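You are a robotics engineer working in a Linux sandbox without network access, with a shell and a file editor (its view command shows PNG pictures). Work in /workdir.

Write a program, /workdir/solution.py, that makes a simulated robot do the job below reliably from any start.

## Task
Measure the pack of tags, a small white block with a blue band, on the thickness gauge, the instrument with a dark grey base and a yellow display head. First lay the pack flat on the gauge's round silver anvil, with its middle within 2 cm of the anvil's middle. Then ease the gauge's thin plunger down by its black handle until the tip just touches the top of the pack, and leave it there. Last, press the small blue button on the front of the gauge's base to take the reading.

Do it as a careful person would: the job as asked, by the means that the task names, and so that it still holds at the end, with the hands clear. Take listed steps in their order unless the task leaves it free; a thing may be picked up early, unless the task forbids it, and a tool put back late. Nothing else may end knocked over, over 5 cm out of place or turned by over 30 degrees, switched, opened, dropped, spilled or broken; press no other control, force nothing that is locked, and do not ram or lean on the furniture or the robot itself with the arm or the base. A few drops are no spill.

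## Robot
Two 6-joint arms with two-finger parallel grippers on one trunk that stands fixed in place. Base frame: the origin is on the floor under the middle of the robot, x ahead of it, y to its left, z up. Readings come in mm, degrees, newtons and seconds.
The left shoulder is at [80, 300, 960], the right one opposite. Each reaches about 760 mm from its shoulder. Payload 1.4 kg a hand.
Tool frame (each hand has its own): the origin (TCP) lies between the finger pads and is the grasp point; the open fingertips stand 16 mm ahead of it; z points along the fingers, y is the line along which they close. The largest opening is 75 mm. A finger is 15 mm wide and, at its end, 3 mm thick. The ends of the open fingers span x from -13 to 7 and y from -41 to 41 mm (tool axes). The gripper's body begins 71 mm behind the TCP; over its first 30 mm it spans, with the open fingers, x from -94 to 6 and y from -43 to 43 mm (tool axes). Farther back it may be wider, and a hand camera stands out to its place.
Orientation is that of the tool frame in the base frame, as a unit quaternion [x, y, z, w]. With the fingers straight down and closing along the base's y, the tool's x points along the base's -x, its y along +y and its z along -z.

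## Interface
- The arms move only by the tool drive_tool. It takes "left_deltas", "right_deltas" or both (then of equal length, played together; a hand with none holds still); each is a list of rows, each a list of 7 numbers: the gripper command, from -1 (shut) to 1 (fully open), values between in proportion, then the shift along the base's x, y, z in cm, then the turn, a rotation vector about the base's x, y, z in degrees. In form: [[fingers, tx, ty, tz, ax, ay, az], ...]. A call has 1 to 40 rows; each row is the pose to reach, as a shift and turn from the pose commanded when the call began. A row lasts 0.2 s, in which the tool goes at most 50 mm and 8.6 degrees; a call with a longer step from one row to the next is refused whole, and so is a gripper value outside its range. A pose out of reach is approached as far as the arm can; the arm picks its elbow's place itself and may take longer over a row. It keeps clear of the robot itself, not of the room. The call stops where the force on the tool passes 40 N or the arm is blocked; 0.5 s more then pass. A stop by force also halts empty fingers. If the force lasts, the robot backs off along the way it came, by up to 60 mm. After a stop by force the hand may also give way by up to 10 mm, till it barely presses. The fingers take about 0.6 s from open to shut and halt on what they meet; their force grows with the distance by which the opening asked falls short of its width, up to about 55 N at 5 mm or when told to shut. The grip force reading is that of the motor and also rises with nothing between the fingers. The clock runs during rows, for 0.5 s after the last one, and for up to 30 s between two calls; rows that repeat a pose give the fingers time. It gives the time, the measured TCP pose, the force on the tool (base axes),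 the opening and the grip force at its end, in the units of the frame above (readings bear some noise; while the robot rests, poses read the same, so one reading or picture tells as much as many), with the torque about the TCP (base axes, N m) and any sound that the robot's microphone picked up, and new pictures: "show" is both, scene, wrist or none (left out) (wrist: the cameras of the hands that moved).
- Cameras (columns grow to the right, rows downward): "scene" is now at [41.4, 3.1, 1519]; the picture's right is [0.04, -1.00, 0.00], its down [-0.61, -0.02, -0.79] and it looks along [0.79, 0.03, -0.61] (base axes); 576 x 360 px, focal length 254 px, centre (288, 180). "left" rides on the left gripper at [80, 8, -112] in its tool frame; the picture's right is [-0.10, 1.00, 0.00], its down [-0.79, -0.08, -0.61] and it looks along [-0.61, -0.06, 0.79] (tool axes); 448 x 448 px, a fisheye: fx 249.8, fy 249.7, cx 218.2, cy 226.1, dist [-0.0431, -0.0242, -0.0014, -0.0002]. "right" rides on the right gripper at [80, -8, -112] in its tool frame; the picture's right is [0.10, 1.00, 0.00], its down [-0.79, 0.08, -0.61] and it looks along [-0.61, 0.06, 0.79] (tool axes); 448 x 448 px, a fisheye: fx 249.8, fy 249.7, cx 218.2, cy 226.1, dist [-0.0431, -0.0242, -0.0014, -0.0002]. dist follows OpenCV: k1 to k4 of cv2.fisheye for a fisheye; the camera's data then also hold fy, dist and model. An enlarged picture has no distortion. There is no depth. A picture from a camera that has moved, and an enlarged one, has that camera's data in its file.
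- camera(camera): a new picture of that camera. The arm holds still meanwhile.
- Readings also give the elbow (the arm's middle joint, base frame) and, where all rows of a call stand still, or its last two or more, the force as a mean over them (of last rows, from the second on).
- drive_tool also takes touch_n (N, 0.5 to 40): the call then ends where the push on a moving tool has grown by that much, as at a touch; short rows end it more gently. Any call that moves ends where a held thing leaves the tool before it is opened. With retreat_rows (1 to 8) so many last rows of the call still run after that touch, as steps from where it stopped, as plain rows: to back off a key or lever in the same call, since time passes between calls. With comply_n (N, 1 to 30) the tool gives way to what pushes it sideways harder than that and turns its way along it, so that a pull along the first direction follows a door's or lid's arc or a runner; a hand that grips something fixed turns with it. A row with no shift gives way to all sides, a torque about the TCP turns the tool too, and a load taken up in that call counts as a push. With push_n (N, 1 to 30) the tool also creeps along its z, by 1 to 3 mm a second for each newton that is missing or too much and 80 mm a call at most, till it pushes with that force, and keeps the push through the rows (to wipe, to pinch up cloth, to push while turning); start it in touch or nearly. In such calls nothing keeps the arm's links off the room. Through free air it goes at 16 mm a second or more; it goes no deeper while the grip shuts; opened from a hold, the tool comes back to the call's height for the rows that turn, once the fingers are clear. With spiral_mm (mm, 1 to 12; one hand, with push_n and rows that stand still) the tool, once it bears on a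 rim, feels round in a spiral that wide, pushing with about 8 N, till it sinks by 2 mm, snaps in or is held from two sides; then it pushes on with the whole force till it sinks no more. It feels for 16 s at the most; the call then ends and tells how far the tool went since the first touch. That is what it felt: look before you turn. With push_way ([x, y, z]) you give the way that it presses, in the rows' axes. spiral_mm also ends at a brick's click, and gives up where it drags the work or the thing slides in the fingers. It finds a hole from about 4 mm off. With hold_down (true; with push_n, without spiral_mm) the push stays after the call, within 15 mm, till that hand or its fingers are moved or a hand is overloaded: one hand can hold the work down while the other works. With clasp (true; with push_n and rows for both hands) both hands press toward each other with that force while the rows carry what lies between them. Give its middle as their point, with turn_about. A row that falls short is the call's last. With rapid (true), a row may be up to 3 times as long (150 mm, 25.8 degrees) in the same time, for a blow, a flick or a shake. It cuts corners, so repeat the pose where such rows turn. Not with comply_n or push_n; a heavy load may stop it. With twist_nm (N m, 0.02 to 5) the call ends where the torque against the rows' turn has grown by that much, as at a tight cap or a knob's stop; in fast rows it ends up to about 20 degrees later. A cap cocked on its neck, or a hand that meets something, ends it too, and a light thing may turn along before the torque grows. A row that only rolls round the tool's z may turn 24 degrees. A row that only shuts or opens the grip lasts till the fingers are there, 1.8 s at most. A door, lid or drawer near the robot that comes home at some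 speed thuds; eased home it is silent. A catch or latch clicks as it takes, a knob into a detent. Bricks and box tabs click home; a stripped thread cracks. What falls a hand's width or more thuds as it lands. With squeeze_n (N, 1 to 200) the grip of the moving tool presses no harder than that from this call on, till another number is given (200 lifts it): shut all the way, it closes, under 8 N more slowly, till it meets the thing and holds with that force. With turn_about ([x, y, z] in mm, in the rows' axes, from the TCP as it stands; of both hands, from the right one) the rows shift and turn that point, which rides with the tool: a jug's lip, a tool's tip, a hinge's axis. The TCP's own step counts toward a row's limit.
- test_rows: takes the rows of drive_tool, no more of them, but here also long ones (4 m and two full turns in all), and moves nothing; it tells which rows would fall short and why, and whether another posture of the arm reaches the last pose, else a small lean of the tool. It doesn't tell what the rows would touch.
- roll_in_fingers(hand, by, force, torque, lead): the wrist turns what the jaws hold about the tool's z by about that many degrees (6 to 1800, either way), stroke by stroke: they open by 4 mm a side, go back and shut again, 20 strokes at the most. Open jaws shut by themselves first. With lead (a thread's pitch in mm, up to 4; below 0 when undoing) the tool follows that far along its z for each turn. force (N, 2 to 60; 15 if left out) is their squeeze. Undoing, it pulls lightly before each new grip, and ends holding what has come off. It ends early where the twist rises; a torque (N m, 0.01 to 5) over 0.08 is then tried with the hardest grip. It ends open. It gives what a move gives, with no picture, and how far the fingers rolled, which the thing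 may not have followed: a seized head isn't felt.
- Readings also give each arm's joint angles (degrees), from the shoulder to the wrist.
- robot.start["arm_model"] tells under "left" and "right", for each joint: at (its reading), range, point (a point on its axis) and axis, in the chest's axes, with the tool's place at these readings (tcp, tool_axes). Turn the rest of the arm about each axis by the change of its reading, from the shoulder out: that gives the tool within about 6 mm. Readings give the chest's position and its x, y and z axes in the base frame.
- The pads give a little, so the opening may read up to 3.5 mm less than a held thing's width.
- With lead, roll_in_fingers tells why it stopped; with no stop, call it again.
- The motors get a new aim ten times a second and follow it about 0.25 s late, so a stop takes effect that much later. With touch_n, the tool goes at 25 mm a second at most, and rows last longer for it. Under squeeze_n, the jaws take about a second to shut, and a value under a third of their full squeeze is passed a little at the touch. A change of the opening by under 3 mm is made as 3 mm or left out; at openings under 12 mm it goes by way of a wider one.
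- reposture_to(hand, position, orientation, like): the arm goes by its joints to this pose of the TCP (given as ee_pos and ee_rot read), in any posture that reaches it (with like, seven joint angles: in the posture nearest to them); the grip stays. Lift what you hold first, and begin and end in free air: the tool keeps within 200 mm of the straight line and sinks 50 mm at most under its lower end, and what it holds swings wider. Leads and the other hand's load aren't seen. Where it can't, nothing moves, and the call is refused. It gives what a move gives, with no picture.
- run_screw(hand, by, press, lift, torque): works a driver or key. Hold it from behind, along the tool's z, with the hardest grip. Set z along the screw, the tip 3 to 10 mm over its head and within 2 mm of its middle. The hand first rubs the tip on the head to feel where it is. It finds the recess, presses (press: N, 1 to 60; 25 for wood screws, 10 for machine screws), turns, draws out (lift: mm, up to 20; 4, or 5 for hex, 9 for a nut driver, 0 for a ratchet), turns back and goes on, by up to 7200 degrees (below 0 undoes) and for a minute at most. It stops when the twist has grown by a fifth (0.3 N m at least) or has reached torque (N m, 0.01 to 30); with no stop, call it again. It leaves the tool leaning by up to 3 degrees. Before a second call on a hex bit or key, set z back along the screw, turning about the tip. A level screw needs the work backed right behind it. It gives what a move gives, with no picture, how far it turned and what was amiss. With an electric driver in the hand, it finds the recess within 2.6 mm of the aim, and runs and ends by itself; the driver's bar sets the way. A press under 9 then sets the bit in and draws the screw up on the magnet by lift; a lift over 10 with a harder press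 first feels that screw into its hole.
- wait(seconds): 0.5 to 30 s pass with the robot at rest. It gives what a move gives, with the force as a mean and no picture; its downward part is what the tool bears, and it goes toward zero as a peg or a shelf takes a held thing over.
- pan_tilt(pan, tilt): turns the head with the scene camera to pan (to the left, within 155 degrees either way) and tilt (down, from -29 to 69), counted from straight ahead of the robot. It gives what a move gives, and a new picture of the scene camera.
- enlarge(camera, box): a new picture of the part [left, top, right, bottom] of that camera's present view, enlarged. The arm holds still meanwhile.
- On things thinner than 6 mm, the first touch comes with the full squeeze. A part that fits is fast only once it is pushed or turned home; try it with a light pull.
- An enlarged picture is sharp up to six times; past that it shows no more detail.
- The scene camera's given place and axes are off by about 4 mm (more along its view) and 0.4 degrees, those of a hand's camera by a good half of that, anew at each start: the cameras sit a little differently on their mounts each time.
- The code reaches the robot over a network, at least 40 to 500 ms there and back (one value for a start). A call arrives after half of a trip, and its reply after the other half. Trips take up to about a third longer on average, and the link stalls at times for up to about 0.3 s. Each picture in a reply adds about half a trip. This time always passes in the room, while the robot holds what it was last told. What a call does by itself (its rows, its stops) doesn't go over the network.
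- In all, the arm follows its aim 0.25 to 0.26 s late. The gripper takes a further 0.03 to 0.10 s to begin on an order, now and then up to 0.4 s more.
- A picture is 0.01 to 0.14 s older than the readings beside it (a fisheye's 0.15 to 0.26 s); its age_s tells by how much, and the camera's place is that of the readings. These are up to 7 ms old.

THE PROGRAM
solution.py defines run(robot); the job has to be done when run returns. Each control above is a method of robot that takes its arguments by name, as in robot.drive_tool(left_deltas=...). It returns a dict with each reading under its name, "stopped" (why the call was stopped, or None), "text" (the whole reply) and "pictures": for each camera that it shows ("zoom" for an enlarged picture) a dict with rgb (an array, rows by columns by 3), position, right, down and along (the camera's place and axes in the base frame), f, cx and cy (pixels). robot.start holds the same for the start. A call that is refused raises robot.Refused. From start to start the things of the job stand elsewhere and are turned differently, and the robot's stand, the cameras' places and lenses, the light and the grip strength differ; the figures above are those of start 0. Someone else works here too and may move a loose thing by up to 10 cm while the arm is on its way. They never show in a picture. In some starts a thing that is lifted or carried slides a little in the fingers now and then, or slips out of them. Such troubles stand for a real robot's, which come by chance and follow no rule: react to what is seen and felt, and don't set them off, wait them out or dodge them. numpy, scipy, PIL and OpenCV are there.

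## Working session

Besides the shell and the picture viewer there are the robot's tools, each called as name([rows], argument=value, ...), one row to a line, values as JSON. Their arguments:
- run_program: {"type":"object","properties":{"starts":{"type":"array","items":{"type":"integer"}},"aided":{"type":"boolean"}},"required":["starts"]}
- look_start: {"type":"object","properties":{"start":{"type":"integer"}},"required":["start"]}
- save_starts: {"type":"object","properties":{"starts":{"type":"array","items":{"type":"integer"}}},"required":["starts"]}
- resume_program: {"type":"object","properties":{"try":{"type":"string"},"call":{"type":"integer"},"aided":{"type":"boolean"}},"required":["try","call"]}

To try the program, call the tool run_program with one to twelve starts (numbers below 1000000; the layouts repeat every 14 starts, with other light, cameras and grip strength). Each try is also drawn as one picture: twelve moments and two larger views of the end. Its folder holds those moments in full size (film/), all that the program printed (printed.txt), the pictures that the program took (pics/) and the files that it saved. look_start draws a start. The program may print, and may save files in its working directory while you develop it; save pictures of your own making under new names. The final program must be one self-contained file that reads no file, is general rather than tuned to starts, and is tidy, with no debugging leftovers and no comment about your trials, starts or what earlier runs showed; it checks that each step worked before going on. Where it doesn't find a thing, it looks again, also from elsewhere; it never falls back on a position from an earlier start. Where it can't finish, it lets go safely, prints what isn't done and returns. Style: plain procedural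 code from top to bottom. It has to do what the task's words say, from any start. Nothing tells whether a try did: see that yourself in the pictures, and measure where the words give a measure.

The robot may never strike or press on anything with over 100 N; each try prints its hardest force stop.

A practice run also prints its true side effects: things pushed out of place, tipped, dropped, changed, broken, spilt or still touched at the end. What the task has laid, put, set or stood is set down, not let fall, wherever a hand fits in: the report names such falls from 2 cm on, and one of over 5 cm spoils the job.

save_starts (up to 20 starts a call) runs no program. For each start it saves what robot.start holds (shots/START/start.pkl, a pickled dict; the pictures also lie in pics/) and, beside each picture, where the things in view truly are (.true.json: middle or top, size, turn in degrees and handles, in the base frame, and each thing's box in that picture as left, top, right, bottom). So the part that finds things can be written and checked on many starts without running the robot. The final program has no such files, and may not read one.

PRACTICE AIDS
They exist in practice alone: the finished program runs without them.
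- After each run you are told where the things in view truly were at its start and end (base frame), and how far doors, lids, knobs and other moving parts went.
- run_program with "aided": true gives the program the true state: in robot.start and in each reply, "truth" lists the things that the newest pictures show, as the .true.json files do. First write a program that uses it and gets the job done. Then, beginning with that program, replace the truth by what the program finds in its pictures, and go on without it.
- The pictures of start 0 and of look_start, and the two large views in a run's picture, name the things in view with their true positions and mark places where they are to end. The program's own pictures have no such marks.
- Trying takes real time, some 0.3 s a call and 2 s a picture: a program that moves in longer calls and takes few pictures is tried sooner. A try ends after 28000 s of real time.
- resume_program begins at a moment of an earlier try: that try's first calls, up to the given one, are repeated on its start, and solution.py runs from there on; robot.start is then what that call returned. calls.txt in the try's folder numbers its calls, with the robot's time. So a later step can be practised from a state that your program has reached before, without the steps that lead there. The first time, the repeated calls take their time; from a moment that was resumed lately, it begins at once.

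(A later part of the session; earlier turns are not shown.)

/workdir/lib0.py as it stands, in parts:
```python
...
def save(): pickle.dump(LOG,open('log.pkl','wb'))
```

run_program(starts=[108,109,110,111,112,113,114,115,116,117,118,119])

```text
start 108: the program ran to its end; ended at 150 s after 110 calls; force stops 0; side effects: none; picture: runs/026_start108/film.png
truly, at the start (base frame, mm): blank tag pack middle [569.0, -73.0, 875.0], turned -180.0 degrees; thickness gauge anvil top [620.0, -225.0, 950.0], turned 90.0 degrees; thickness gauge plunger middle [620.0, -216.0, 1066.0], slid to 0.1 (shut 0.0, open 50.0); thickness gauge read button middle [580.0, -133.0, 891.0], slid to -0.0 (shut 0.0, open 3.0); chip tray middle [770.0, -414.0, 864.0], turned 175.0 degrees; wafer carrier middle [790.0, -224.0, 867.0], turned 170.0 degrees; tool unit top drawer middle [700.0, 89.0, 728.0], slid to 0.0 (shut 0.0, open 408.0); spray bottle middle [771.0, -484.0, 995.0], turned 180.0 degrees
truly, at the end (base frame, mm): blank tag pack middle [614.0, -224.0, 965.0], turned -180.0 degrees; thickness gauge anvil top [620.0, -225.0, 950.0], turned 90.0 degrees; thickness gauge plunger middle [620.0, -216.0, 1046.0], slid to 20.0 (shut 0.0, open 50.0); thickness gauge read button middle [580.0, -133.0, 891.0], slid to -0.0 (shut 0.0, open 3.0); tool unit top drawer middle [700.0, 89.0, 728.0], slid to 0.0 (shut 0.0, open 408.0); wafer carrier middle [790.0, -224.0, 867.0], turned 170.0 degrees; chip tray middle [770.0, -414.0, 864.0], turned 175.0 degrees; spray bottle middle [771.0, -484.0, 995.0], turned 180.0 degrees; wafer tweezers middle [820.0, -88.0, 864.0], turned 110.0 degrees
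truly, parts that move: thickness gauge plunger slides from 0 (shut) to 50 (open) mm: 0.1 at the start, -0 to 20 on the way, 20 at the end; thickness gauge read button slides from 0 (shut) to 3 (open) mm: -0 at the start, -0 to 2.7 on the way, -0 at the end; tool unit top drawer slides from 0 (shut) to 408 (open) mm: 0 at the start, 0 to 0 on the way, 0 at the end; tool unit third drawer slides from 0 (shut) to 408 (open) mm: 0 at the start, 0 to 0 on the way, 0 at the end; second spray bottle trigger turns from 0 (shut) to 20 (open) degrees: -0 at the start, -0 to -0 on the way, -0 at the end
The reading is taken.

start 109: the program ran to its end; ended at 156 s after 104 calls; force stops 0; side effects: none; picture: runs/026_start109/film.png
truly, at the start (base frame, mm): blank tag pack middle [542.0, -67.0, 875.0], turned -180.0 degrees; thickness gauge anvil top [620.0, -225.0, 950.0], turned 90.0 degrees; thickness gauge plunger middle [620.0, -216.0, 1066.0], slid to 0.1 (shut 0.0, open 50.0); thickness gauge read button middle [580.0, -133.0, 891.0], slid to -0.0 (shut 0.0, open 3.0); tool unit top drawer middle [700.0, 89.0, 728.0], slid to 0.0 (shut 0.0, open 408.0); chip tray middle [808.0, -360.0, 864.0], turned 175.0 degrees; spray bottle middle [808.0, -430.0, 995.0], turned 180.0 degrees
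truly, at the end (base frame, mm): blank tag pack middle [613.0, -226.0, 965.0], turned 180.0 degrees; thickness gauge anvil top [620.0, -225.0, 950.0], turned 90.0 degrees; thickness gauge plunger middle [620.0, -216.0, 1046.0], slid to 20.0 (shut 0.0, open 50.0); thickness gauge read button middle [580.0, -133.0, 891.0], slid to -0.0 (shut 0.0, open 3.0); tool unit top drawer middle [700.0, 89.0, 728.0], slid to 0.0 (shut 0.0, open 408.0); spray bottle middle [808.0, -430.0, 995.0], turned 180.0 degrees; chip tray middle [808.0, -360.0, 864.0], turned 175.0 degrees; wafer tweezers middle [858.0, -34.0, 864.0], turned 110.0 degrees
truly, parts that move: thickness gauge plunger slides from 0 (shut) to 50 (open) mm: 0.1 at the start, 0.1 to 20 on the way, 20 at the end; thickness gauge read button slides from 0 (shut) to 3 (open) mm: -0 at the start, -0 to 2.4 on the way, -0 at the end; tool unit top drawer slides from 0 (shut) to 408 (open) mm: 0 at the start, 0 to 0 on the way, 0 at the end; tool unit third drawer slides from 0 (shut) to 408 (open) mm: 0 at the start, 0 to 0 on the way, 0 at the end; second spray bottle trigger turns from 0 (shut) to 20 (open) degrees: -0 at the start, -0 to -0 on the way, -0 at the end
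The reading is taken.

start 110: the program ran to its end; ended at 174 s after 101 calls; force stops 0; side effects: none; picture: runs/026_start110/film.png
truly, at the start (base frame, mm): blank tag pack middle [584.0, -10.0, 875.0], turned -180.0 degrees; thickness gauge anvil top [620.0, -175.0, 950.0], turned 90.0 degrees; thickness gauge plunger middle [620.0, -166.0, 1066.0], slid to 0.1 (shut 0.0, open 50.0); thickness gauge read button middle [580.0, -83.0, 891.0], slid to -0.0 (shut 0.0, open 3.0); tool unit top drawer middle [700.0, 139.0, 728.0], slid to 0.0 (shut 0.0, open 408.0); chip tray middle [809.0, -310.0, 864.0], turned 175.0 degrees; spray bottle middle [810.0, -380.0, 995.0], turned 180.0 degrees
truly, at the end (base frame, mm): blank tag pack middle [613.0, -175.0, 965.0], turned 179.0 degrees; thickness gauge anvil top [620.0, -175.0, 950.0], turned 90.0 degrees; thickness gauge plunger middle [620.0, -166.0, 1046.0], slid to 20.0 (shut 0.0, open 50.0); thickness gauge read button middle [580.0, -83.0, 891.0], slid to -0.0 (shut 0.0, open 3.0); tool unit top drawer middle [700.0, 139.0, 728.0], slid to 0.0 (shut 0.0, open 408.0); wafer tweezers middle [859.0, 16.0, 864.0], turned 110.0 degrees; spray bottle middle [810.0, -380.0, 995.0], turned 180.0 degrees; chip tray middle [809.0, -310.0, 864.0], turned 175.0 degrees
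truly, parts that move: thickness gauge plunger slides from 0 (shut) to 50 (open) mm: 0.1 at the start, 0.1 to 20 on the way, 20 at the end; thickness gauge read button slides from 0 (shut) to 3 (open) mm: -0 at the start, -0 to 1.6 on the way, -0 at the end; tool unit top drawer slides from 0 (shut) to 408 (open) mm: 0 at the start, 0 to 0 on the way, 0 at the end; tool unit third drawer slides from 0 (shut) to 408 (open) mm: 0 at the start, 0 to 0 on the way, 0 at the end; second spray bottle trigger turns from 0 (shut) to 20 (open) degrees: -0 at the start, -0 to -0 on the way, -0 at the end
The reading is taken.

start 111: the program ran to its end; ended at 145 s after 111 calls; force stops 0; side effects: none; picture: runs/026_start111/film.png
truly, at the start (base frame, mm): blank tag pack middle [564.0, -55.0, 875.0], turned -180.0 degrees; thickness gauge anvil top [620.0, -275.0, 950.0], turned 90.0 degrees; thickness gauge plunger middle [620.0, -266.0, 1066.0], slid to 0.1 (shut 0.0, open 50.0); thickness gauge read button middle [580.0, -183.0, 891.0], slid to -0.0 (shut 0.0, open 3.0); chip tray middle [770.0, -376.0, 864.0], turned 175.0 degrees; spray bottle middle [771.0, -446.0, 995.0], turned 180.0 degrees; wafer carrier middle [790.0, -186.0, 867.0], turned 170.0 degrees; tool unit top drawer middle [700.0, 39.0, 728.0], slid to 0.0 (shut 0.0, open 408.0)
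truly, at the end (base frame, mm): blank tag pack middle [615.0, -275.0, 965.0], turned 180.0 degrees; thickness gauge anvil top [620.0, -275.0, 950.0], turned 90.0 degrees; thickness gauge plunger middle [620.0, -266.0, 1046.0], slid to 20.0 (shut 0.0, open 50.0); thickness gauge read button middle [580.0, -183.0, 891.0], slid to -0.0 (shut 0.0, open 3.0); tool unit top drawer middle [700.0, 39.0, 728.0], slid to 0.0 (shut 0.0, open 408.0); wafer tweezers middle [820.0, -50.0, 864.0], turned 110.0 degrees; spray bottle middle [771.0, -446.0, 995.0], turned 180.0 degrees; chip tray middle [770.0, -376.0, 864.0], turned 175.0 degrees; wafer carrier middle [790.0, -186.0, 867.0], turned 170.0 degrees; second spray bottle trigger middle [807.0, -446.0, 1085.0], turned to -0.0 degrees (shut 0.0, open 20.0)
truly, parts that move: thickness gauge plunger slides from 0 (shut) to 50 (open) mm: 0.1 at the start, -0 to 20 on the way, 20 at the end; thickness gauge read button slides from 0 (shut) to 3 (open) mm: -0 at the start, -0 to 2.9 on the way, -0 at the end; tool unit top drawer slides from 0 (shut) to 408 (open) mm: 0 at the start, 0 to 0 on the way, 0 at the end; second spray bottle trigger turns from 0 (shut) to 20 (open) degrees: -0 at the start, -0 to -0 on the way, -0 at the end; tool unit third drawer slides from 0 (shut) to 408 (open) mm: 0 at the start, 0 to 0 on the way, 0 at the end
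The reading is taken.

start 112: the program ran to its end; ended at 170 s after 138 calls; force stops 0; side effects: none; picture: runs/026_start112/film.png
truly, at the start (base frame, mm): blank tag pack middle [550.0, -43.0, 875.0], turned -180.0 degrees; thickness gauge anvil top [670.0, -225.0, 950.0], turned 90.0 degrees; thickness gauge plunger middle [670.0, -216.0, 1066.0], slid to 0.1 (shut 0.0, open 50.0); thickness gauge read button middle [630.0, -133.0, 891.0], slid to -0.0 (shut 0.0, open 3.0); tool unit top drawer middle [750.0, 89.0, 728.0], slid to 0.0 (shut 0.0, open 408.0)
truly, at the end (base frame, mm): blank tag pack middle [662.0, -225.0, 965.0], turned 179.0 degrees; thickness gauge anvil top [670.0, -225.0, 950.0], turned 90.0 degrees; thickness gauge plunger middle [670.0, -216.0, 1046.0], slid to 20.0 (shut 0.0, open 50.0); thickness gauge read button middle [630.0, -133.0, 891.0], slid to -0.0 (shut 0.0, open 3.0); tool unit top drawer middle [750.0, 89.0, 728.0], slid to 0.0 (shut 0.0, open 408.0); wafer tweezers middle [912.0, -34.0, 864.0], turned 110.0 degrees; spray bottle middle [863.0, -430.0, 995.0], turned 180.0 degrees; chip tray middle [862.0, -360.0, 864.0], turned 175.0 degrees
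truly, parts that move: thickness gauge plunger slides from 0 (shut) to 50 (open) mm: 0.1 at the start, -0 to 20 on the way, 20 at the end; thickness gauge read button slides from 0 (shut) to 3 (open) mm: -0 at the start, -0 to 3 on the way, -0 at the end; tool unit top drawer slides from 0 (shut) to 408 (open) mm: 0 at the start, 0 to 0 on the way, 0 at the end; tool unit third drawer slides from 0 (shut) to 408 (open) mm: 0 at the start, 0 to 0 on the way, 0 at the end; second spray bottle trigger turns from 0 (shut) to 20 (open) degrees: -0 at the start, -0 to -0 on the way, -0 at the end
Setback: the right hand was stopped: stopped in row 8 (right hand): the held thing left the tool; the commanded pose is now the measured one
The reading is taken.

start 113: the program ran to its end; ended at 125 s after 105 calls; force stops 0; side effects: none; picture: runs/026_start113/film.png
truly, at the start (base frame, mm): blank tag pack middle [597.0, -28.0, 875.0], turned -180.0 degrees; thickness gauge anvil top [620.0, -175.0, 950.0], turned 90.0 degrees; thickness gauge plunger middle [620.0, -166.0, 1066.0], slid to 0.1 (shut 0.0, open 50.0); thickness gauge read button middle [580.0, -83.0, 891.0], slid to -0.0 (shut 0.0, open 3.0); chip tray middle [770.0, -280.0, 864.0], turned 175.0 degrees; spray bottle middle [771.0, -350.0, 995.0], turned 180.0 degrees; tool unit top drawer middle [700.0, 139.0, 728.0], slid to 0.0 (shut 0.0, open 408.0); wafer carrier middle [790.0, -90.0, 867.0], turned 170.0 degrees
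truly, at the end (base frame, mm): blank tag pack middle [614.0, -176.0, 965.0], turned -179.0 degrees; thickness gauge anvil top [620.0, -175.0, 950.0], turned 90.0 degrees; thickness gauge plunger middle [620.0, -166.0, 1046.0], slid to 20.0 (shut 0.0, open 50.0); thickness gauge read button middle [580.0, -83.0, 891.0], slid to -0.0 (shut 0.0, open 3.0); tool unit top drawer middle [700.0, 139.0, 728.0], slid to 0.0 (shut 0.0, open 408.0); wafer tweezers middle [820.0, 46.0, 864.0], turned 110.0 degrees; spray bottle middle [771.0, -350.0, 995.0], turned 180.0 degrees; chip tray middle [770.0, -280.0, 864.0], turned 175.0 degrees; wafer carrier middle [790.0, -90.0, 867.0], turned 170.0 degrees; second spray bottle trigger middle [807.0, -350.0, 1085.0], turned to -0.0 degrees (shut 0.0, open 20.0)
truly, parts that move: thickness gauge plunger slides from 0 (shut) to 50 (open) mm: 0.1 at the start, -0 to 20 on the way, 20 at the end; thickness gauge read button slides from 0 (shut) to 3 (open) mm: -0 at the start, -0 to 1.9 on the way, -0 at the end; tool unit top drawer slides from 0 (shut) to 408 (open) mm: 0 at the start, 0 to 0 on the way, 0 at the end; second spray bottle trigger turns from 0 (shut) to 20 (open) degrees: -0 at the start, -0 to -0 on the way, -0 at the end; tool unit third drawer slides from 0 (shut) to 408 (open) mm: 0 at the start, 0 to 0 on the way, 0 at the end
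The reading is taken.

start 114: the program ran to its end; ended at 215 s after 157 calls; force stops 0; side effects: none; picture: runs/026_start114/film.png
truly, at the start (base frame, mm): blank tag pack middle [610.0, -18.0, 875.0], turned -180.0 degrees; thickness gauge anvil top [670.0, -175.0, 950.0], turned 90.0 degrees; thickness gauge plunger middle [670.0, -166.0, 1066.0], slid to 0.1 (shut 0.0, open 50.0); thickness gauge read button middle [630.0, -83.0, 891.0], slid to -0.0 (shut 0.0, open 3.0); tool unit top drawer middle [750.0, 139.0, 728.0], slid to 0.0 (shut 0.0, open 408.0)
truly, at the end (base frame, mm): blank tag pack middle [663.0, -178.0, 965.0], turned 180.0 degrees; thickness gauge anvil top [670.0, -175.0, 950.0], turned 90.0 degrees; thickness gauge plunger middle [670.0, -166.0, 1046.0], slid to 20.0 (shut 0.0, open 50.0); thickness gauge read button middle [630.0, -83.0, 891.0], slid to -0.0 (shut 0.0, open 3.0); tool unit top drawer middle [750.0, 139.0, 728.0], slid to 0.0 (shut 0.0, open 408.0); wafer tweezers middle [915.0, 16.0, 864.0], turned 110.0 degrees; spray bottle middle [865.0, -380.0, 995.0], turned 180.0 degrees
truly, parts that move: thickness gauge plunger slides from 0 (shut) to 50 (open) mm: 0.1 at the start, 0.1 to 20 on the way, 20 at the end; thickness gauge read button slides from 0 (shut) to 3 (open) mm: -0 at the start, -0 to 2.8 on the way, -0 at the end; tool unit top drawer slides from 0 (shut) to 408 (open) mm: 0 at the start, 0 to 0 on the way, 0 at the end; tool unit third drawer slides from 0 (shut) to 408 (open) mm: 0 at the start, 0 to 0 on the way, 0 at the end; second spray bottle trigger turns from 0 (shut) to 20 (open) degrees: -0 at the start, -0 to -0 on the way, -0 at the end
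Setback: the pack is not where it was seen
The reading is taken.

start 115: the program ran to its end; ended at 171 s after 134 calls; force stops 0; side effects: none; picture: runs/026_start115/film.png
truly, at the start (base frame, mm): blank tag pack middle [526.0, -131.0, 875.0], turned -180.0 degrees; thickness gauge anvil top [620.0, -275.0, 950.0], turned 90.0 degrees; thickness gauge plunger middle [620.0, -266.0, 1066.0], slid to 0.1 (shut 0.0, open 50.0); thickness gauge read button middle [580.0, -183.0, 891.0], slid to -0.0 (shut 0.0, open 3.0); wafer carrier middle [790.0, -277.0, 867.0], turned 170.0 degrees; tool unit top drawer middle [700.0, 39.0, 728.0], slid to 0.0 (shut 0.0, open 408.0); spray bottle middle [771.0, -537.0, 995.0], turned 180.0 degrees
truly, at the end (base frame, mm): blank tag pack middle [611.0, -276.0, 965.0], turned 179.0 degrees; thickness gauge anvil top [620.0, -275.0, 950.0], turned 90.0 degrees; thickness gauge plunger middle [620.0, -266.0, 1046.0], slid to 20.0 (shut 0.0, open 50.0); thickness gauge read button middle [580.0, -183.0, 891.0], slid to -0.0 (shut 0.0, open 3.0); tool unit top drawer middle [700.0, 39.0, 728.0], slid to 0.0 (shut 0.0, open 408.0); wafer carrier middle [790.0, -277.0, 867.0], turned 170.0 degrees; chip tray middle [770.0, -467.0, 864.0], turned 175.0 degrees; wafer tweezers middle [820.0, -141.0, 864.0], turned 110.0 degrees; spray bottle middle [771.0, -537.0, 995.0], turned 180.0 degrees
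truly, parts that move: thickness gauge plunger slides from 0 (shut) to 50 (open) mm: 0.1 at the start, -0 to 20 on the way, 20 at the end; thickness gauge read button slides from 0 (shut) to 3 (open) mm: -0 at the start, -0 to 3 on the way, -0 at the end; tool unit top drawer slides from 0 (shut) to 408 (open) mm: 0 at the start, 0 to 0 on the way, 0 at the end; tool unit third drawer slides from 0 (shut) to 408 (open) mm: 0 at the start, 0 to 0 on the way, 0 at the end; second spray bottle trigger turns from 0 (shut) to 20 (open) degrees: -0 at the start, -0 to -0 on the way, -0 at the end
Setback: the right hand was stopped: stopped in row 9 (right hand): the held thing left the tool; the commanded pose is now the measured one
The reading is taken.

start 116: the program ran to its end; ended at 138 s after 107 calls; force stops 0; side effects: none; picture: runs/026_start116/film.png
truly, at the start (base frame, mm): blank tag pack middle [490.0, -21.0, 875.0], turned 180.0 degrees; thickness gauge anvil top [620.0, -225.0, 950.0], turned 90.0 degrees; thickness gauge plunger middle [620.0, -216.0, 1066.0], slid to 0.1 (shut 0.0, open 50.0); thickness gauge read button middle [580.0, -133.0, 891.0], slid to -0.0 (shut 0.0, open 3.0); chip tray middle [770.0, -318.0, 864.0], turned 175.0 degrees; spray bottle middle [771.0, -388.0, 995.0], turned 180.0 degrees; tool unit top drawer middle [700.0, 89.0, 728.0], slid to 0.0 (shut 0.0, open 408.0); wafer carrier middle [790.0, -128.0, 867.0], turned 170.0 degrees
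truly, at the end (base frame, mm): blank tag pack middle [614.0, -225.0, 965.0], turned -180.0 degrees; thickness gauge anvil top [620.0, -225.0, 950.0], turned 90.0 degrees; thickness gauge plunger middle [620.0, -216.0, 1046.0], slid to 20.0 (shut 0.0, open 50.0); thickness gauge read button middle [580.0, -133.0, 891.0], slid to -0.0 (shut 0.0, open 3.0); tool unit top drawer middle [700.0, 89.0, 728.0], slid to 0.0 (shut 0.0, open 408.0); wafer tweezers middle [820.0, 8.0, 864.0], turned 110.0 degrees; spray bottle middle [771.0, -388.0, 995.0], turned 180.0 degrees; chip tray middle [770.0, -318.0, 864.0], turned 175.0 degrees; wafer carrier middle [790.0, -128.0, 867.0], turned 170.0 degrees; second spray bottle trigger middle [807.0, -388.0, 1085.0], turned to -0.0 degrees (shut 0.0, open 20.0)
truly, parts that move: thickness gauge plunger slides from 0 (shut) to 50 (open) mm: 0.1 at the start, 0 to 20 on the way, 20 at the end; thickness gauge read button slides from 0 (shut) to 3 (open) mm: -0 at the start, -0 to 1.8 on the way, -0 at the end; tool unit top drawer slides from 0 (shut) to 408 (open) mm: 0 at the start, 0 to 0 on the way, 0 at the end; second spray bottle trigger turns from 0 (shut) to 20 (open) degrees: -0 at the start, -0 to -0 on the way, -0 at the end; tool unit third drawer slides from 0 (shut) to 408 (open) mm: 0 at the start, 0 to 0 on the way, 0 at the end
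The reading is taken.

start 117: the program ran to its end; ended at 138 s after 106 calls; force stops 0; side effects: none; picture: runs/026_start117/film.png
truly, at the start (base frame, mm): blank tag pack middle [504.0, -35.0, 875.0], turned -180.0 degrees; thickness gauge anvil top [620.0, -225.0, 950.0], turned 90.0 degrees; thickness gauge plunger middle [620.0, -216.0, 1066.0], slid to 0.1 (shut 0.0, open 50.0); thickness gauge read button middle [580.0, -133.0, 891.0], slid to -0.0 (shut 0.0, open 3.0); tool unit top drawer middle [700.0, 89.0, 728.0], slid to 0.0 (shut 0.0, open 408.0); chip tray middle [817.0, -360.0, 864.0], turned 175.0 degrees; spray bottle middle [817.0, -430.0, 995.0], turned 180.0 degrees
truly, at the end (base frame, mm): blank tag pack middle [613.0, -226.0, 965.0], turned -180.0 degrees; thickness gauge anvil top [620.0, -225.0, 950.0], turned 90.0 degrees; thickness gauge plunger middle [620.0, -216.0, 1046.0], slid to 20.0 (shut 0.0, open 50.0); thickness gauge read button middle [580.0, -133.0, 891.0], slid to -0.0 (shut 0.0, open 3.0); tool unit top drawer middle [700.0, 89.0, 728.0], slid to 0.0 (shut 0.0, open 408.0); wafer tweezers middle [867.0, -34.0, 864.0], turned 110.0 degrees
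truly, parts that move: thickness gauge plunger slides from 0 (shut) to 50 (open) mm: 0.1 at the start, 0 to 20 on the way, 20 at the end; thickness gauge read button slides from 0 (shut) to 3 (open) mm: -0 at the start, -0 to 2.5 on the way, -0 at the end; tool unit top drawer slides from 0 (shut) to 408 (open) mm: 0 at the start, 0 to 0 on the way, 0 at the end; tool unit third drawer slides from 0 (shut) to 408 (open) mm: 0 at the start, 0 to 0 on the way, 0 at the end; second spray bottle trigger turns from 0 (shut) to 20 (open) degrees: -0 at the start, -0 to -0 on the way, -0 at the end
The reading is taken.

start 118: the program ran to its end; ended at 157 s after 112 calls; force stops 0; side effects: none; picture: runs/026_start118/film.png
truly, at the start (base frame, mm): blank tag pack middle [561.0, 42.0, 875.0], turned -180.0 degrees; thickness gauge anvil top [620.0, -175.0, 950.0], turned 90.0 degrees; thickness gauge plunger middle [620.0, -166.0, 1066.0], slid to 0.1 (shut 0.0, open 50.0); thickness gauge read button middle [580.0, -83.0, 891.0], slid to -0.0 (shut 0.0, open 3.0); tool unit top drawer middle [700.0, 139.0, 728.0], slid to 0.0 (shut 0.0, open 408.0); chip tray middle [770.0, -363.0, 864.0], turned 175.0 degrees; spray bottle middle [771.0, -433.0, 995.0], turned 180.0 degrees; wafer carrier middle [790.0, -173.0, 867.0], turned 170.0 degrees
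truly, at the end (base frame, mm): blank tag pack middle [614.0, -176.0, 965.0], turned 180.0 degrees; thickness gauge anvil top [620.0, -175.0, 950.0], turned 90.0 degrees; thickness gauge plunger middle [620.0, -166.0, 1046.0], slid to 20.0 (shut 0.0, open 50.0); thickness gauge read button middle [580.0, -83.0, 891.0], slid to -0.0 (shut 0.0, open 3.0); tool unit top drawer middle [700.0, 139.0, 728.0], slid to 0.0 (shut 0.0, open 408.0); wafer carrier middle [790.0, -173.0, 867.0], turned 170.0 degrees; wafer tweezers middle [820.0, -37.0, 864.0], turned 110.0 degrees; chip tray middle [770.0, -363.0, 864.0], turned 175.0 degrees; spray bottle middle [771.0, -433.0, 995.0], turned 180.0 degrees
truly, parts that move: thickness gauge plunger slides from 0 (shut) to 50 (open) mm: 0.1 at the start, 0.1 to 20 on the way, 20 at the end; thickness gauge read button slides from 0 (shut) to 3 (open) mm: -0 at the start, -0 to 2 on the way, -0 at the end; tool unit top drawer slides from 0 (shut) to 408 (open) mm: 0 at the start, 0 to 0 on the way, 0 at the end; tool unit third drawer slides from 0 (shut) to 408 (open) mm: 0 at the start, 0 to 0 on the way, 0 at the end; second spray bottle trigger turns from 0 (shut) to 20 (open) degrees: -0 at the start, -0 to -0 on the way, -0 at the end
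The reading is taken.

start 119: the program ran to its end; ended at 135 s after 104 calls; force stops 0; side effects: none; picture: runs/026_start119/film.png
truly, at the start (base frame, mm): blank tag pack middle [580.0, -4.0, 875.0], turned -180.0 degrees; thickness gauge anvil top [620.0, -175.0, 950.0], turned 90.0 degrees; thickness gauge plunger middle [620.0, -166.0, 1066.0], slid to 0.1 (shut 0.0, open 50.0); thickness gauge read button middle [580.0, -83.0, 891.0], slid to -0.0 (shut 0.0, open 3.0); tool unit top drawer middle [700.0, 139.0, 728.0], slid to 0.0 (shut 0.0, open 408.0); chip tray middle [770.0, -248.0, 864.0], turned 175.0 degrees; spray bottle middle [773.0, -319.0, 996.0], turned 180.0 degrees
truly, at the end (base frame, mm): blank tag pack middle [613.0, -176.0, 965.0], turned 180.0 degrees; thickness gauge anvil top [620.0, -175.0, 950.0], turned 90.0 degrees; thickness gauge plunger middle [620.0, -166.0, 1046.0], slid to 20.0 (shut 0.0, open 50.0); thickness gauge read button middle [580.0, -83.0, 891.0], slid to -0.0 (shut 0.0, open 3.0); tool unit top drawer middle [700.0, 139.0, 728.0], slid to 0.0 (shut 0.0, open 408.0); wafer tweezers middle [820.0, 78.0, 864.0], turned 110.0 degrees; spray bottle middle [773.0, -319.0, 996.0], turned 180.0 degrees; chip tray middle [770.0, -248.0, 864.0], turned 175.0 degrees; second spray bottle trigger middle [811.0, -320.0, 1085.0], turned to -0.0 degrees (shut 0.0, open 20.0); wafer carrier middle [790.0, -58.0, 867.0], turned 170.0 degrees
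truly, parts that move: thickness gauge plunger slides from 0 (shut) to 50 (open) mm: 0.1 at the start, 0.1 to 20 on the way, 20 at the end; thickness gauge read button slides from 0 (shut) to 3 (open) mm: -0 at the start, -0 to 3 on the way, -0 at the end; tool unit top drawer slides from 0 (shut) to 408 (open) mm: 0 at the start, 0 to 0 on the way, 0 at the end; second spray bottle trigger turns from 0 (shut) to 20 (open) degrees: -0 at the start, -0 to -0 on the way, -0 at the end; tool unit third drawer slides from 0 (shut) to 408 (open) mm: 0 at the start, 0 to 0 on the way, 0 at the end
The reading is taken.
```

View /workdir/runs/026_start110/film.png

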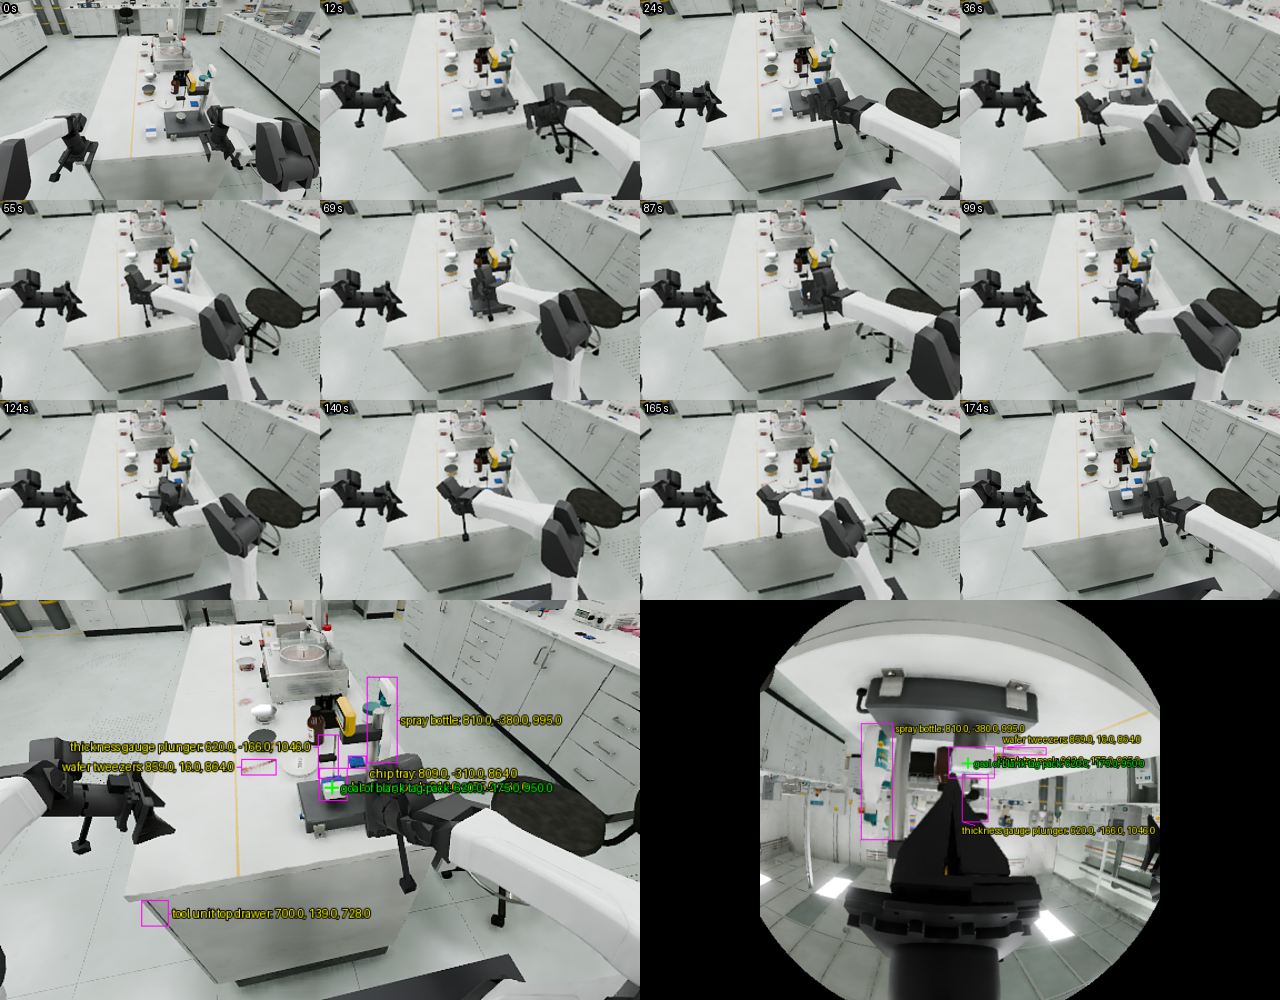

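```bash
cd /workdir/runs && ls 026_start110 026_start110/film; ls 026_start110/pics | tail -12; tail -25 026_start110/calls.txt | cut -c1-220
```

```text
026_start110:
calls.txt
film
film.png
pics
printed.txt
solution.py

026_start110/film:
00_0s.png
01_12s.png
02_24s.png
03_36s.png
04_55s.png
05_69s.png
06_87s.png
07_99s.png
08_124s.png
09_140s.png
10_165s.png
11_174s.png
103_right.json
103_right.png
105_right.json
105_right.png
110_right.json
110_right.png
122_right.json
122_right.png
123_zoom.json
123_zoom.png
124_zoom.json
124_zoom.png
77 132.7 s camera
78 133.8 s enlarge
79 134.7 s enlarge
80 139.6 s drive_tool
81 141.4 s drive_tool
82 143.0 s drive_tool
83 143.5 s camera
84 146.7 s drive_tool
85 147.2 s camera
86 149.3 s drive_tool
87 150.9 s drive_tool
88 152.5 s drive_tool
89 152.9 s camera
90 155.1 s drive_tool
91 156.9 s drive_tool
92 158.7 s drive_tool
93 160.4 s drive_tool
94 162.2 s drive_tool
95 165.0 s drive_tool
96 166.8 s drive_tool
97 168.6 s drive_tool
98 171.1 s drive_tool
99 171.6 s camera
100 172.9 s enlarge
101 173.8 s enlarge
```

```bash
cd /workdir && python3 - <<'EOF'
from PIL import Image, ImageDraw
import glob
ims=[]
for s in range(108,120):
    f=sorted(glob.glob(f'runs/026_start{s}/pics/*_zoom.png'))[-1]
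    im=Image.open(f).convert('RGB').resize((320,320)); ImageDraw.Draw(im).text((4,4),str(s),fill=(255,0,0)); ims.append(im)
W=Image.new('RGB',(1280,960))
for i,im in enumerate(ims): W.paste(im,((i%4)*320,(i//4)*320))
W.save('m.png')
EOF
```

```text
(no output)
```

View /workdir/m.png

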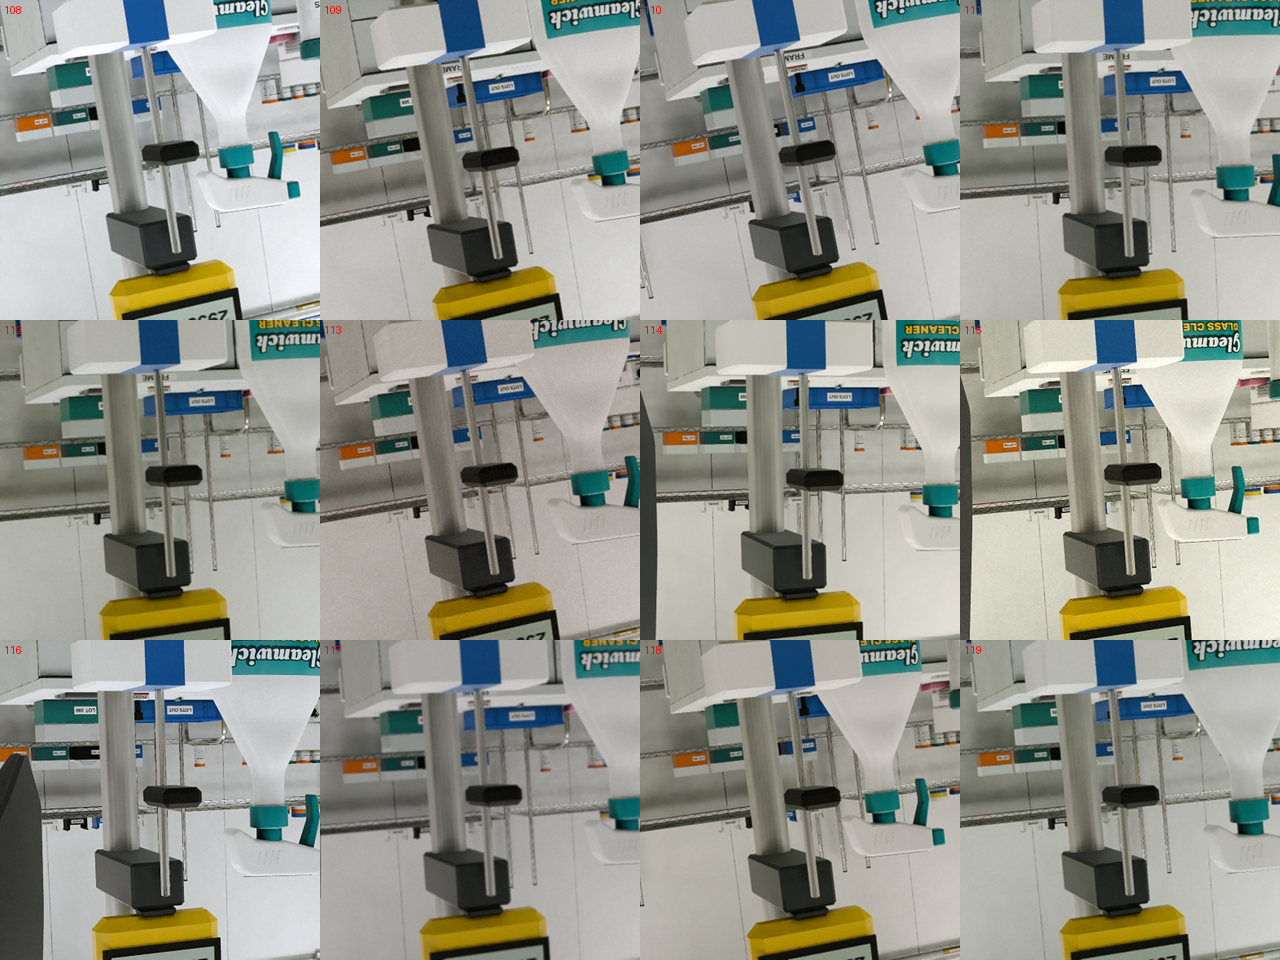

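```bash
cd /workdir && python3 - <<'EOF'
from PIL import Image, ImageDraw
import glob
ims=[]
for s in (110,113,108):
    fs=sorted(glob.glob(f'runs/026_start{s}/pics/*_zoom.png'))
    for f in (fs[-3],fs[-1]):
        im=Image.open(f).convert('RGB'); w,h=im.size
        im=im.crop((int(w*.25),int(h*.7),int(w*.85),h)).rotate(180).resize((600,300)); ImageDraw.Draw(im).text((4,280),f[-30:],fill=(255,0,0)); ims.append(im)
W=Image.new('RGB',(1200,900))
for i,im in enumerate(ims): W.paste(im,((i%2)*600,(i//2)*300))
W.save('m.png')
EOF
grep -h -i "heard" -r runs/026_start110/calls.txt | head
```

```text
(no output)
```

View /workdir/m.png

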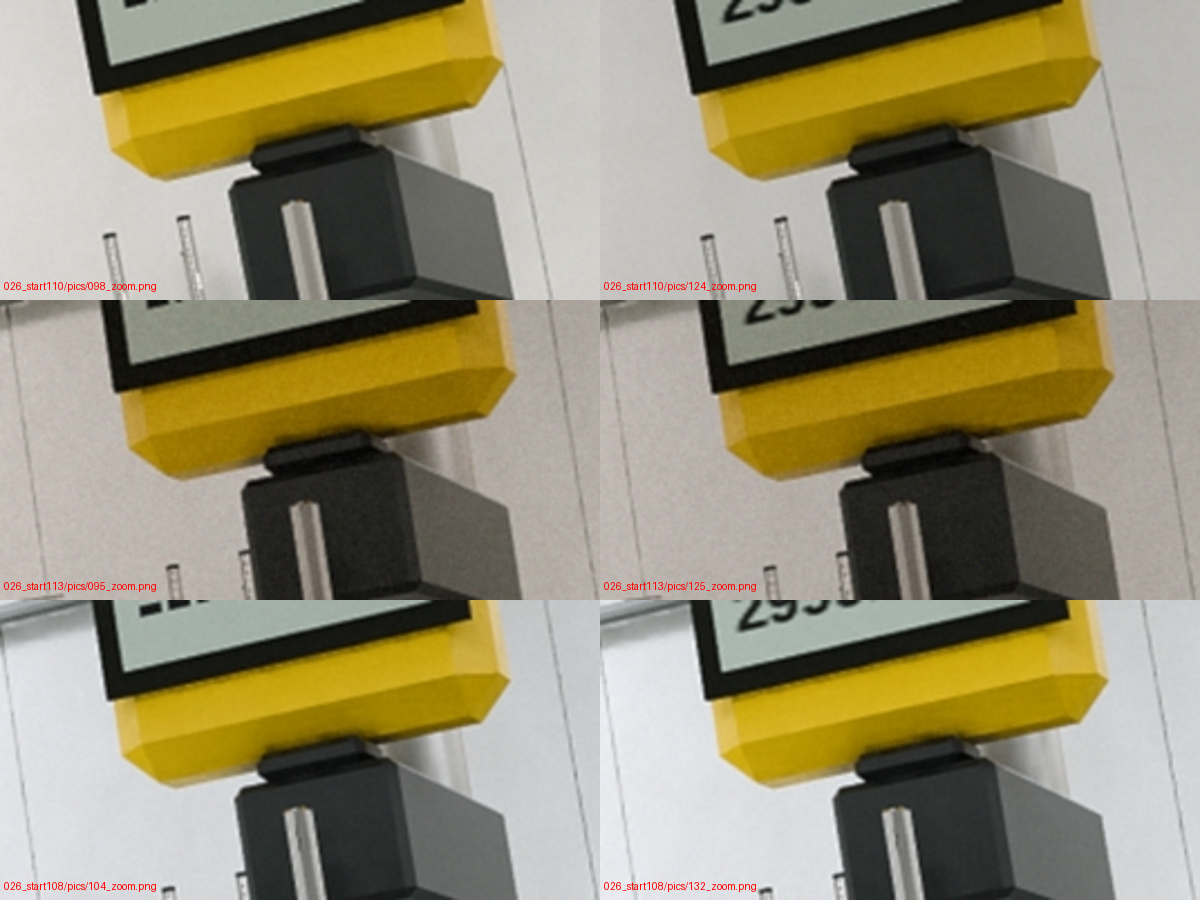

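View /workdir/runs/026_start114/film.png

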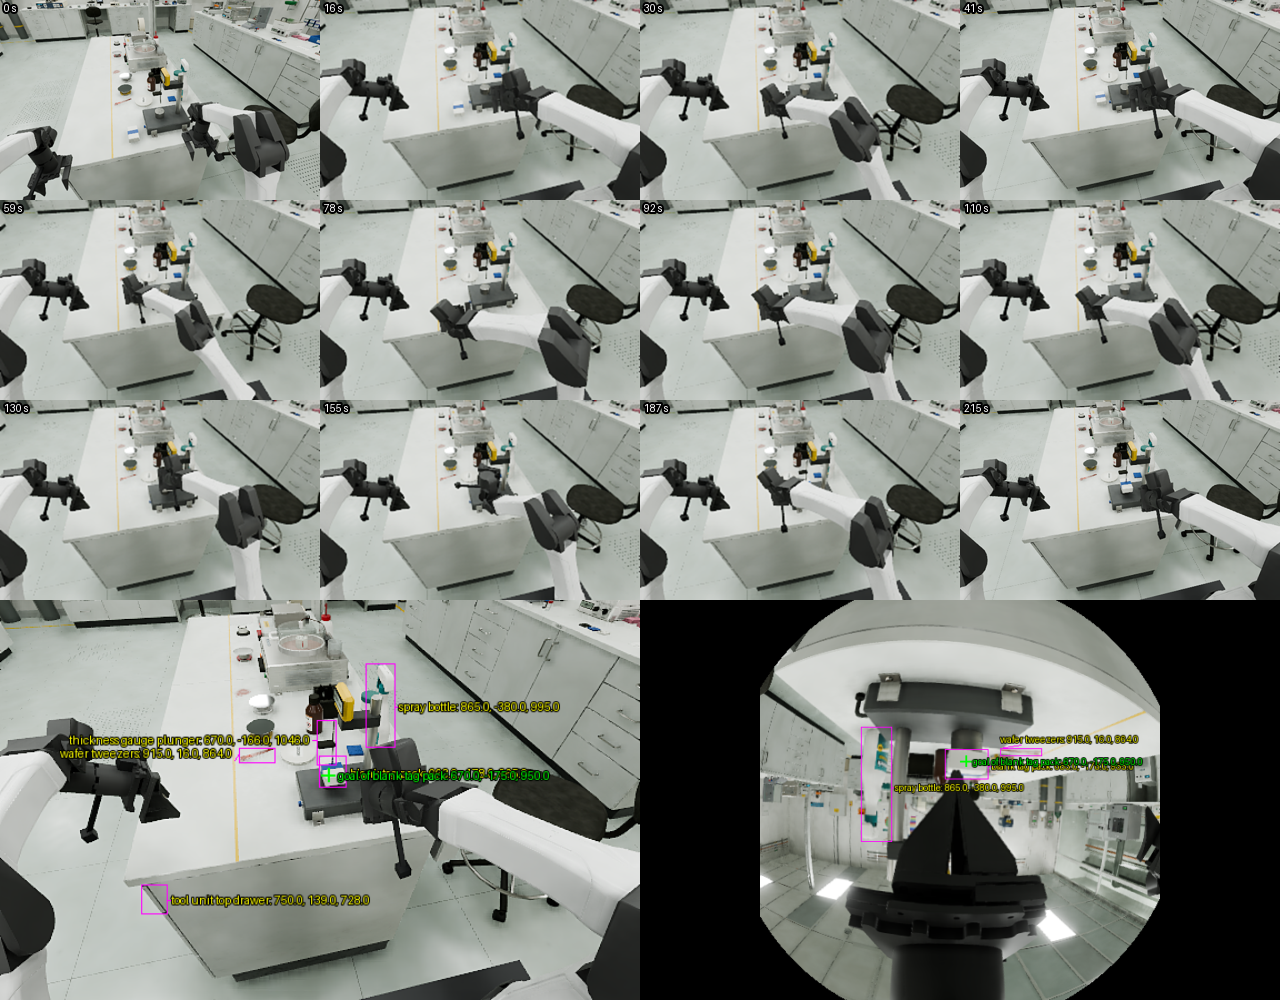

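```bash
cd /workdir && python3 - <<'EOF'
from PIL import Image, ImageDraw
import glob
ims=[]
for s,n in ((114,20),):
    fs=sorted(glob.glob(f'runs/026_start{s}/pics/*.png'))
    fs=[f for f in fs if not f.split('/')[-1].startswith('000')][7:7+n+4]
    for f in fs:
        im=Image.open(f).convert('RGB').resize((240,240)); ImageDraw.Draw(im).text((4,4),f.split('/')[-1],fill=(255,0,0)); ims.append(im)
W=Image.new('RGB',(1440,960))
for i,im in enumerate(ims): W.paste(im,((i%6)*240,(i//6)*240))
W.save('m.png')
ims=[]
for s in (112,115):
    fs=sorted(glob.glob(f'runs/026_start{s}/pics/*.png'))
    fs=[f for f in fs if not f.split('/')[-1].startswith('000')][11:11+18]
    for f in fs:
        im=Image.open(f).convert('RGB').resize((220,220)); ImageDraw.Draw(im).text((4,4),str(s)+' '+f.split('/')[-1],fill=(255,0,0)); ims.append(im)
W=Image.new('RGB',(1320,1320))
for i,im in enumerate(ims): W.paste(im,((i%6)*220,(i//6)*220))
W.save('a.png')
EOF
```

```text
(no output)
```

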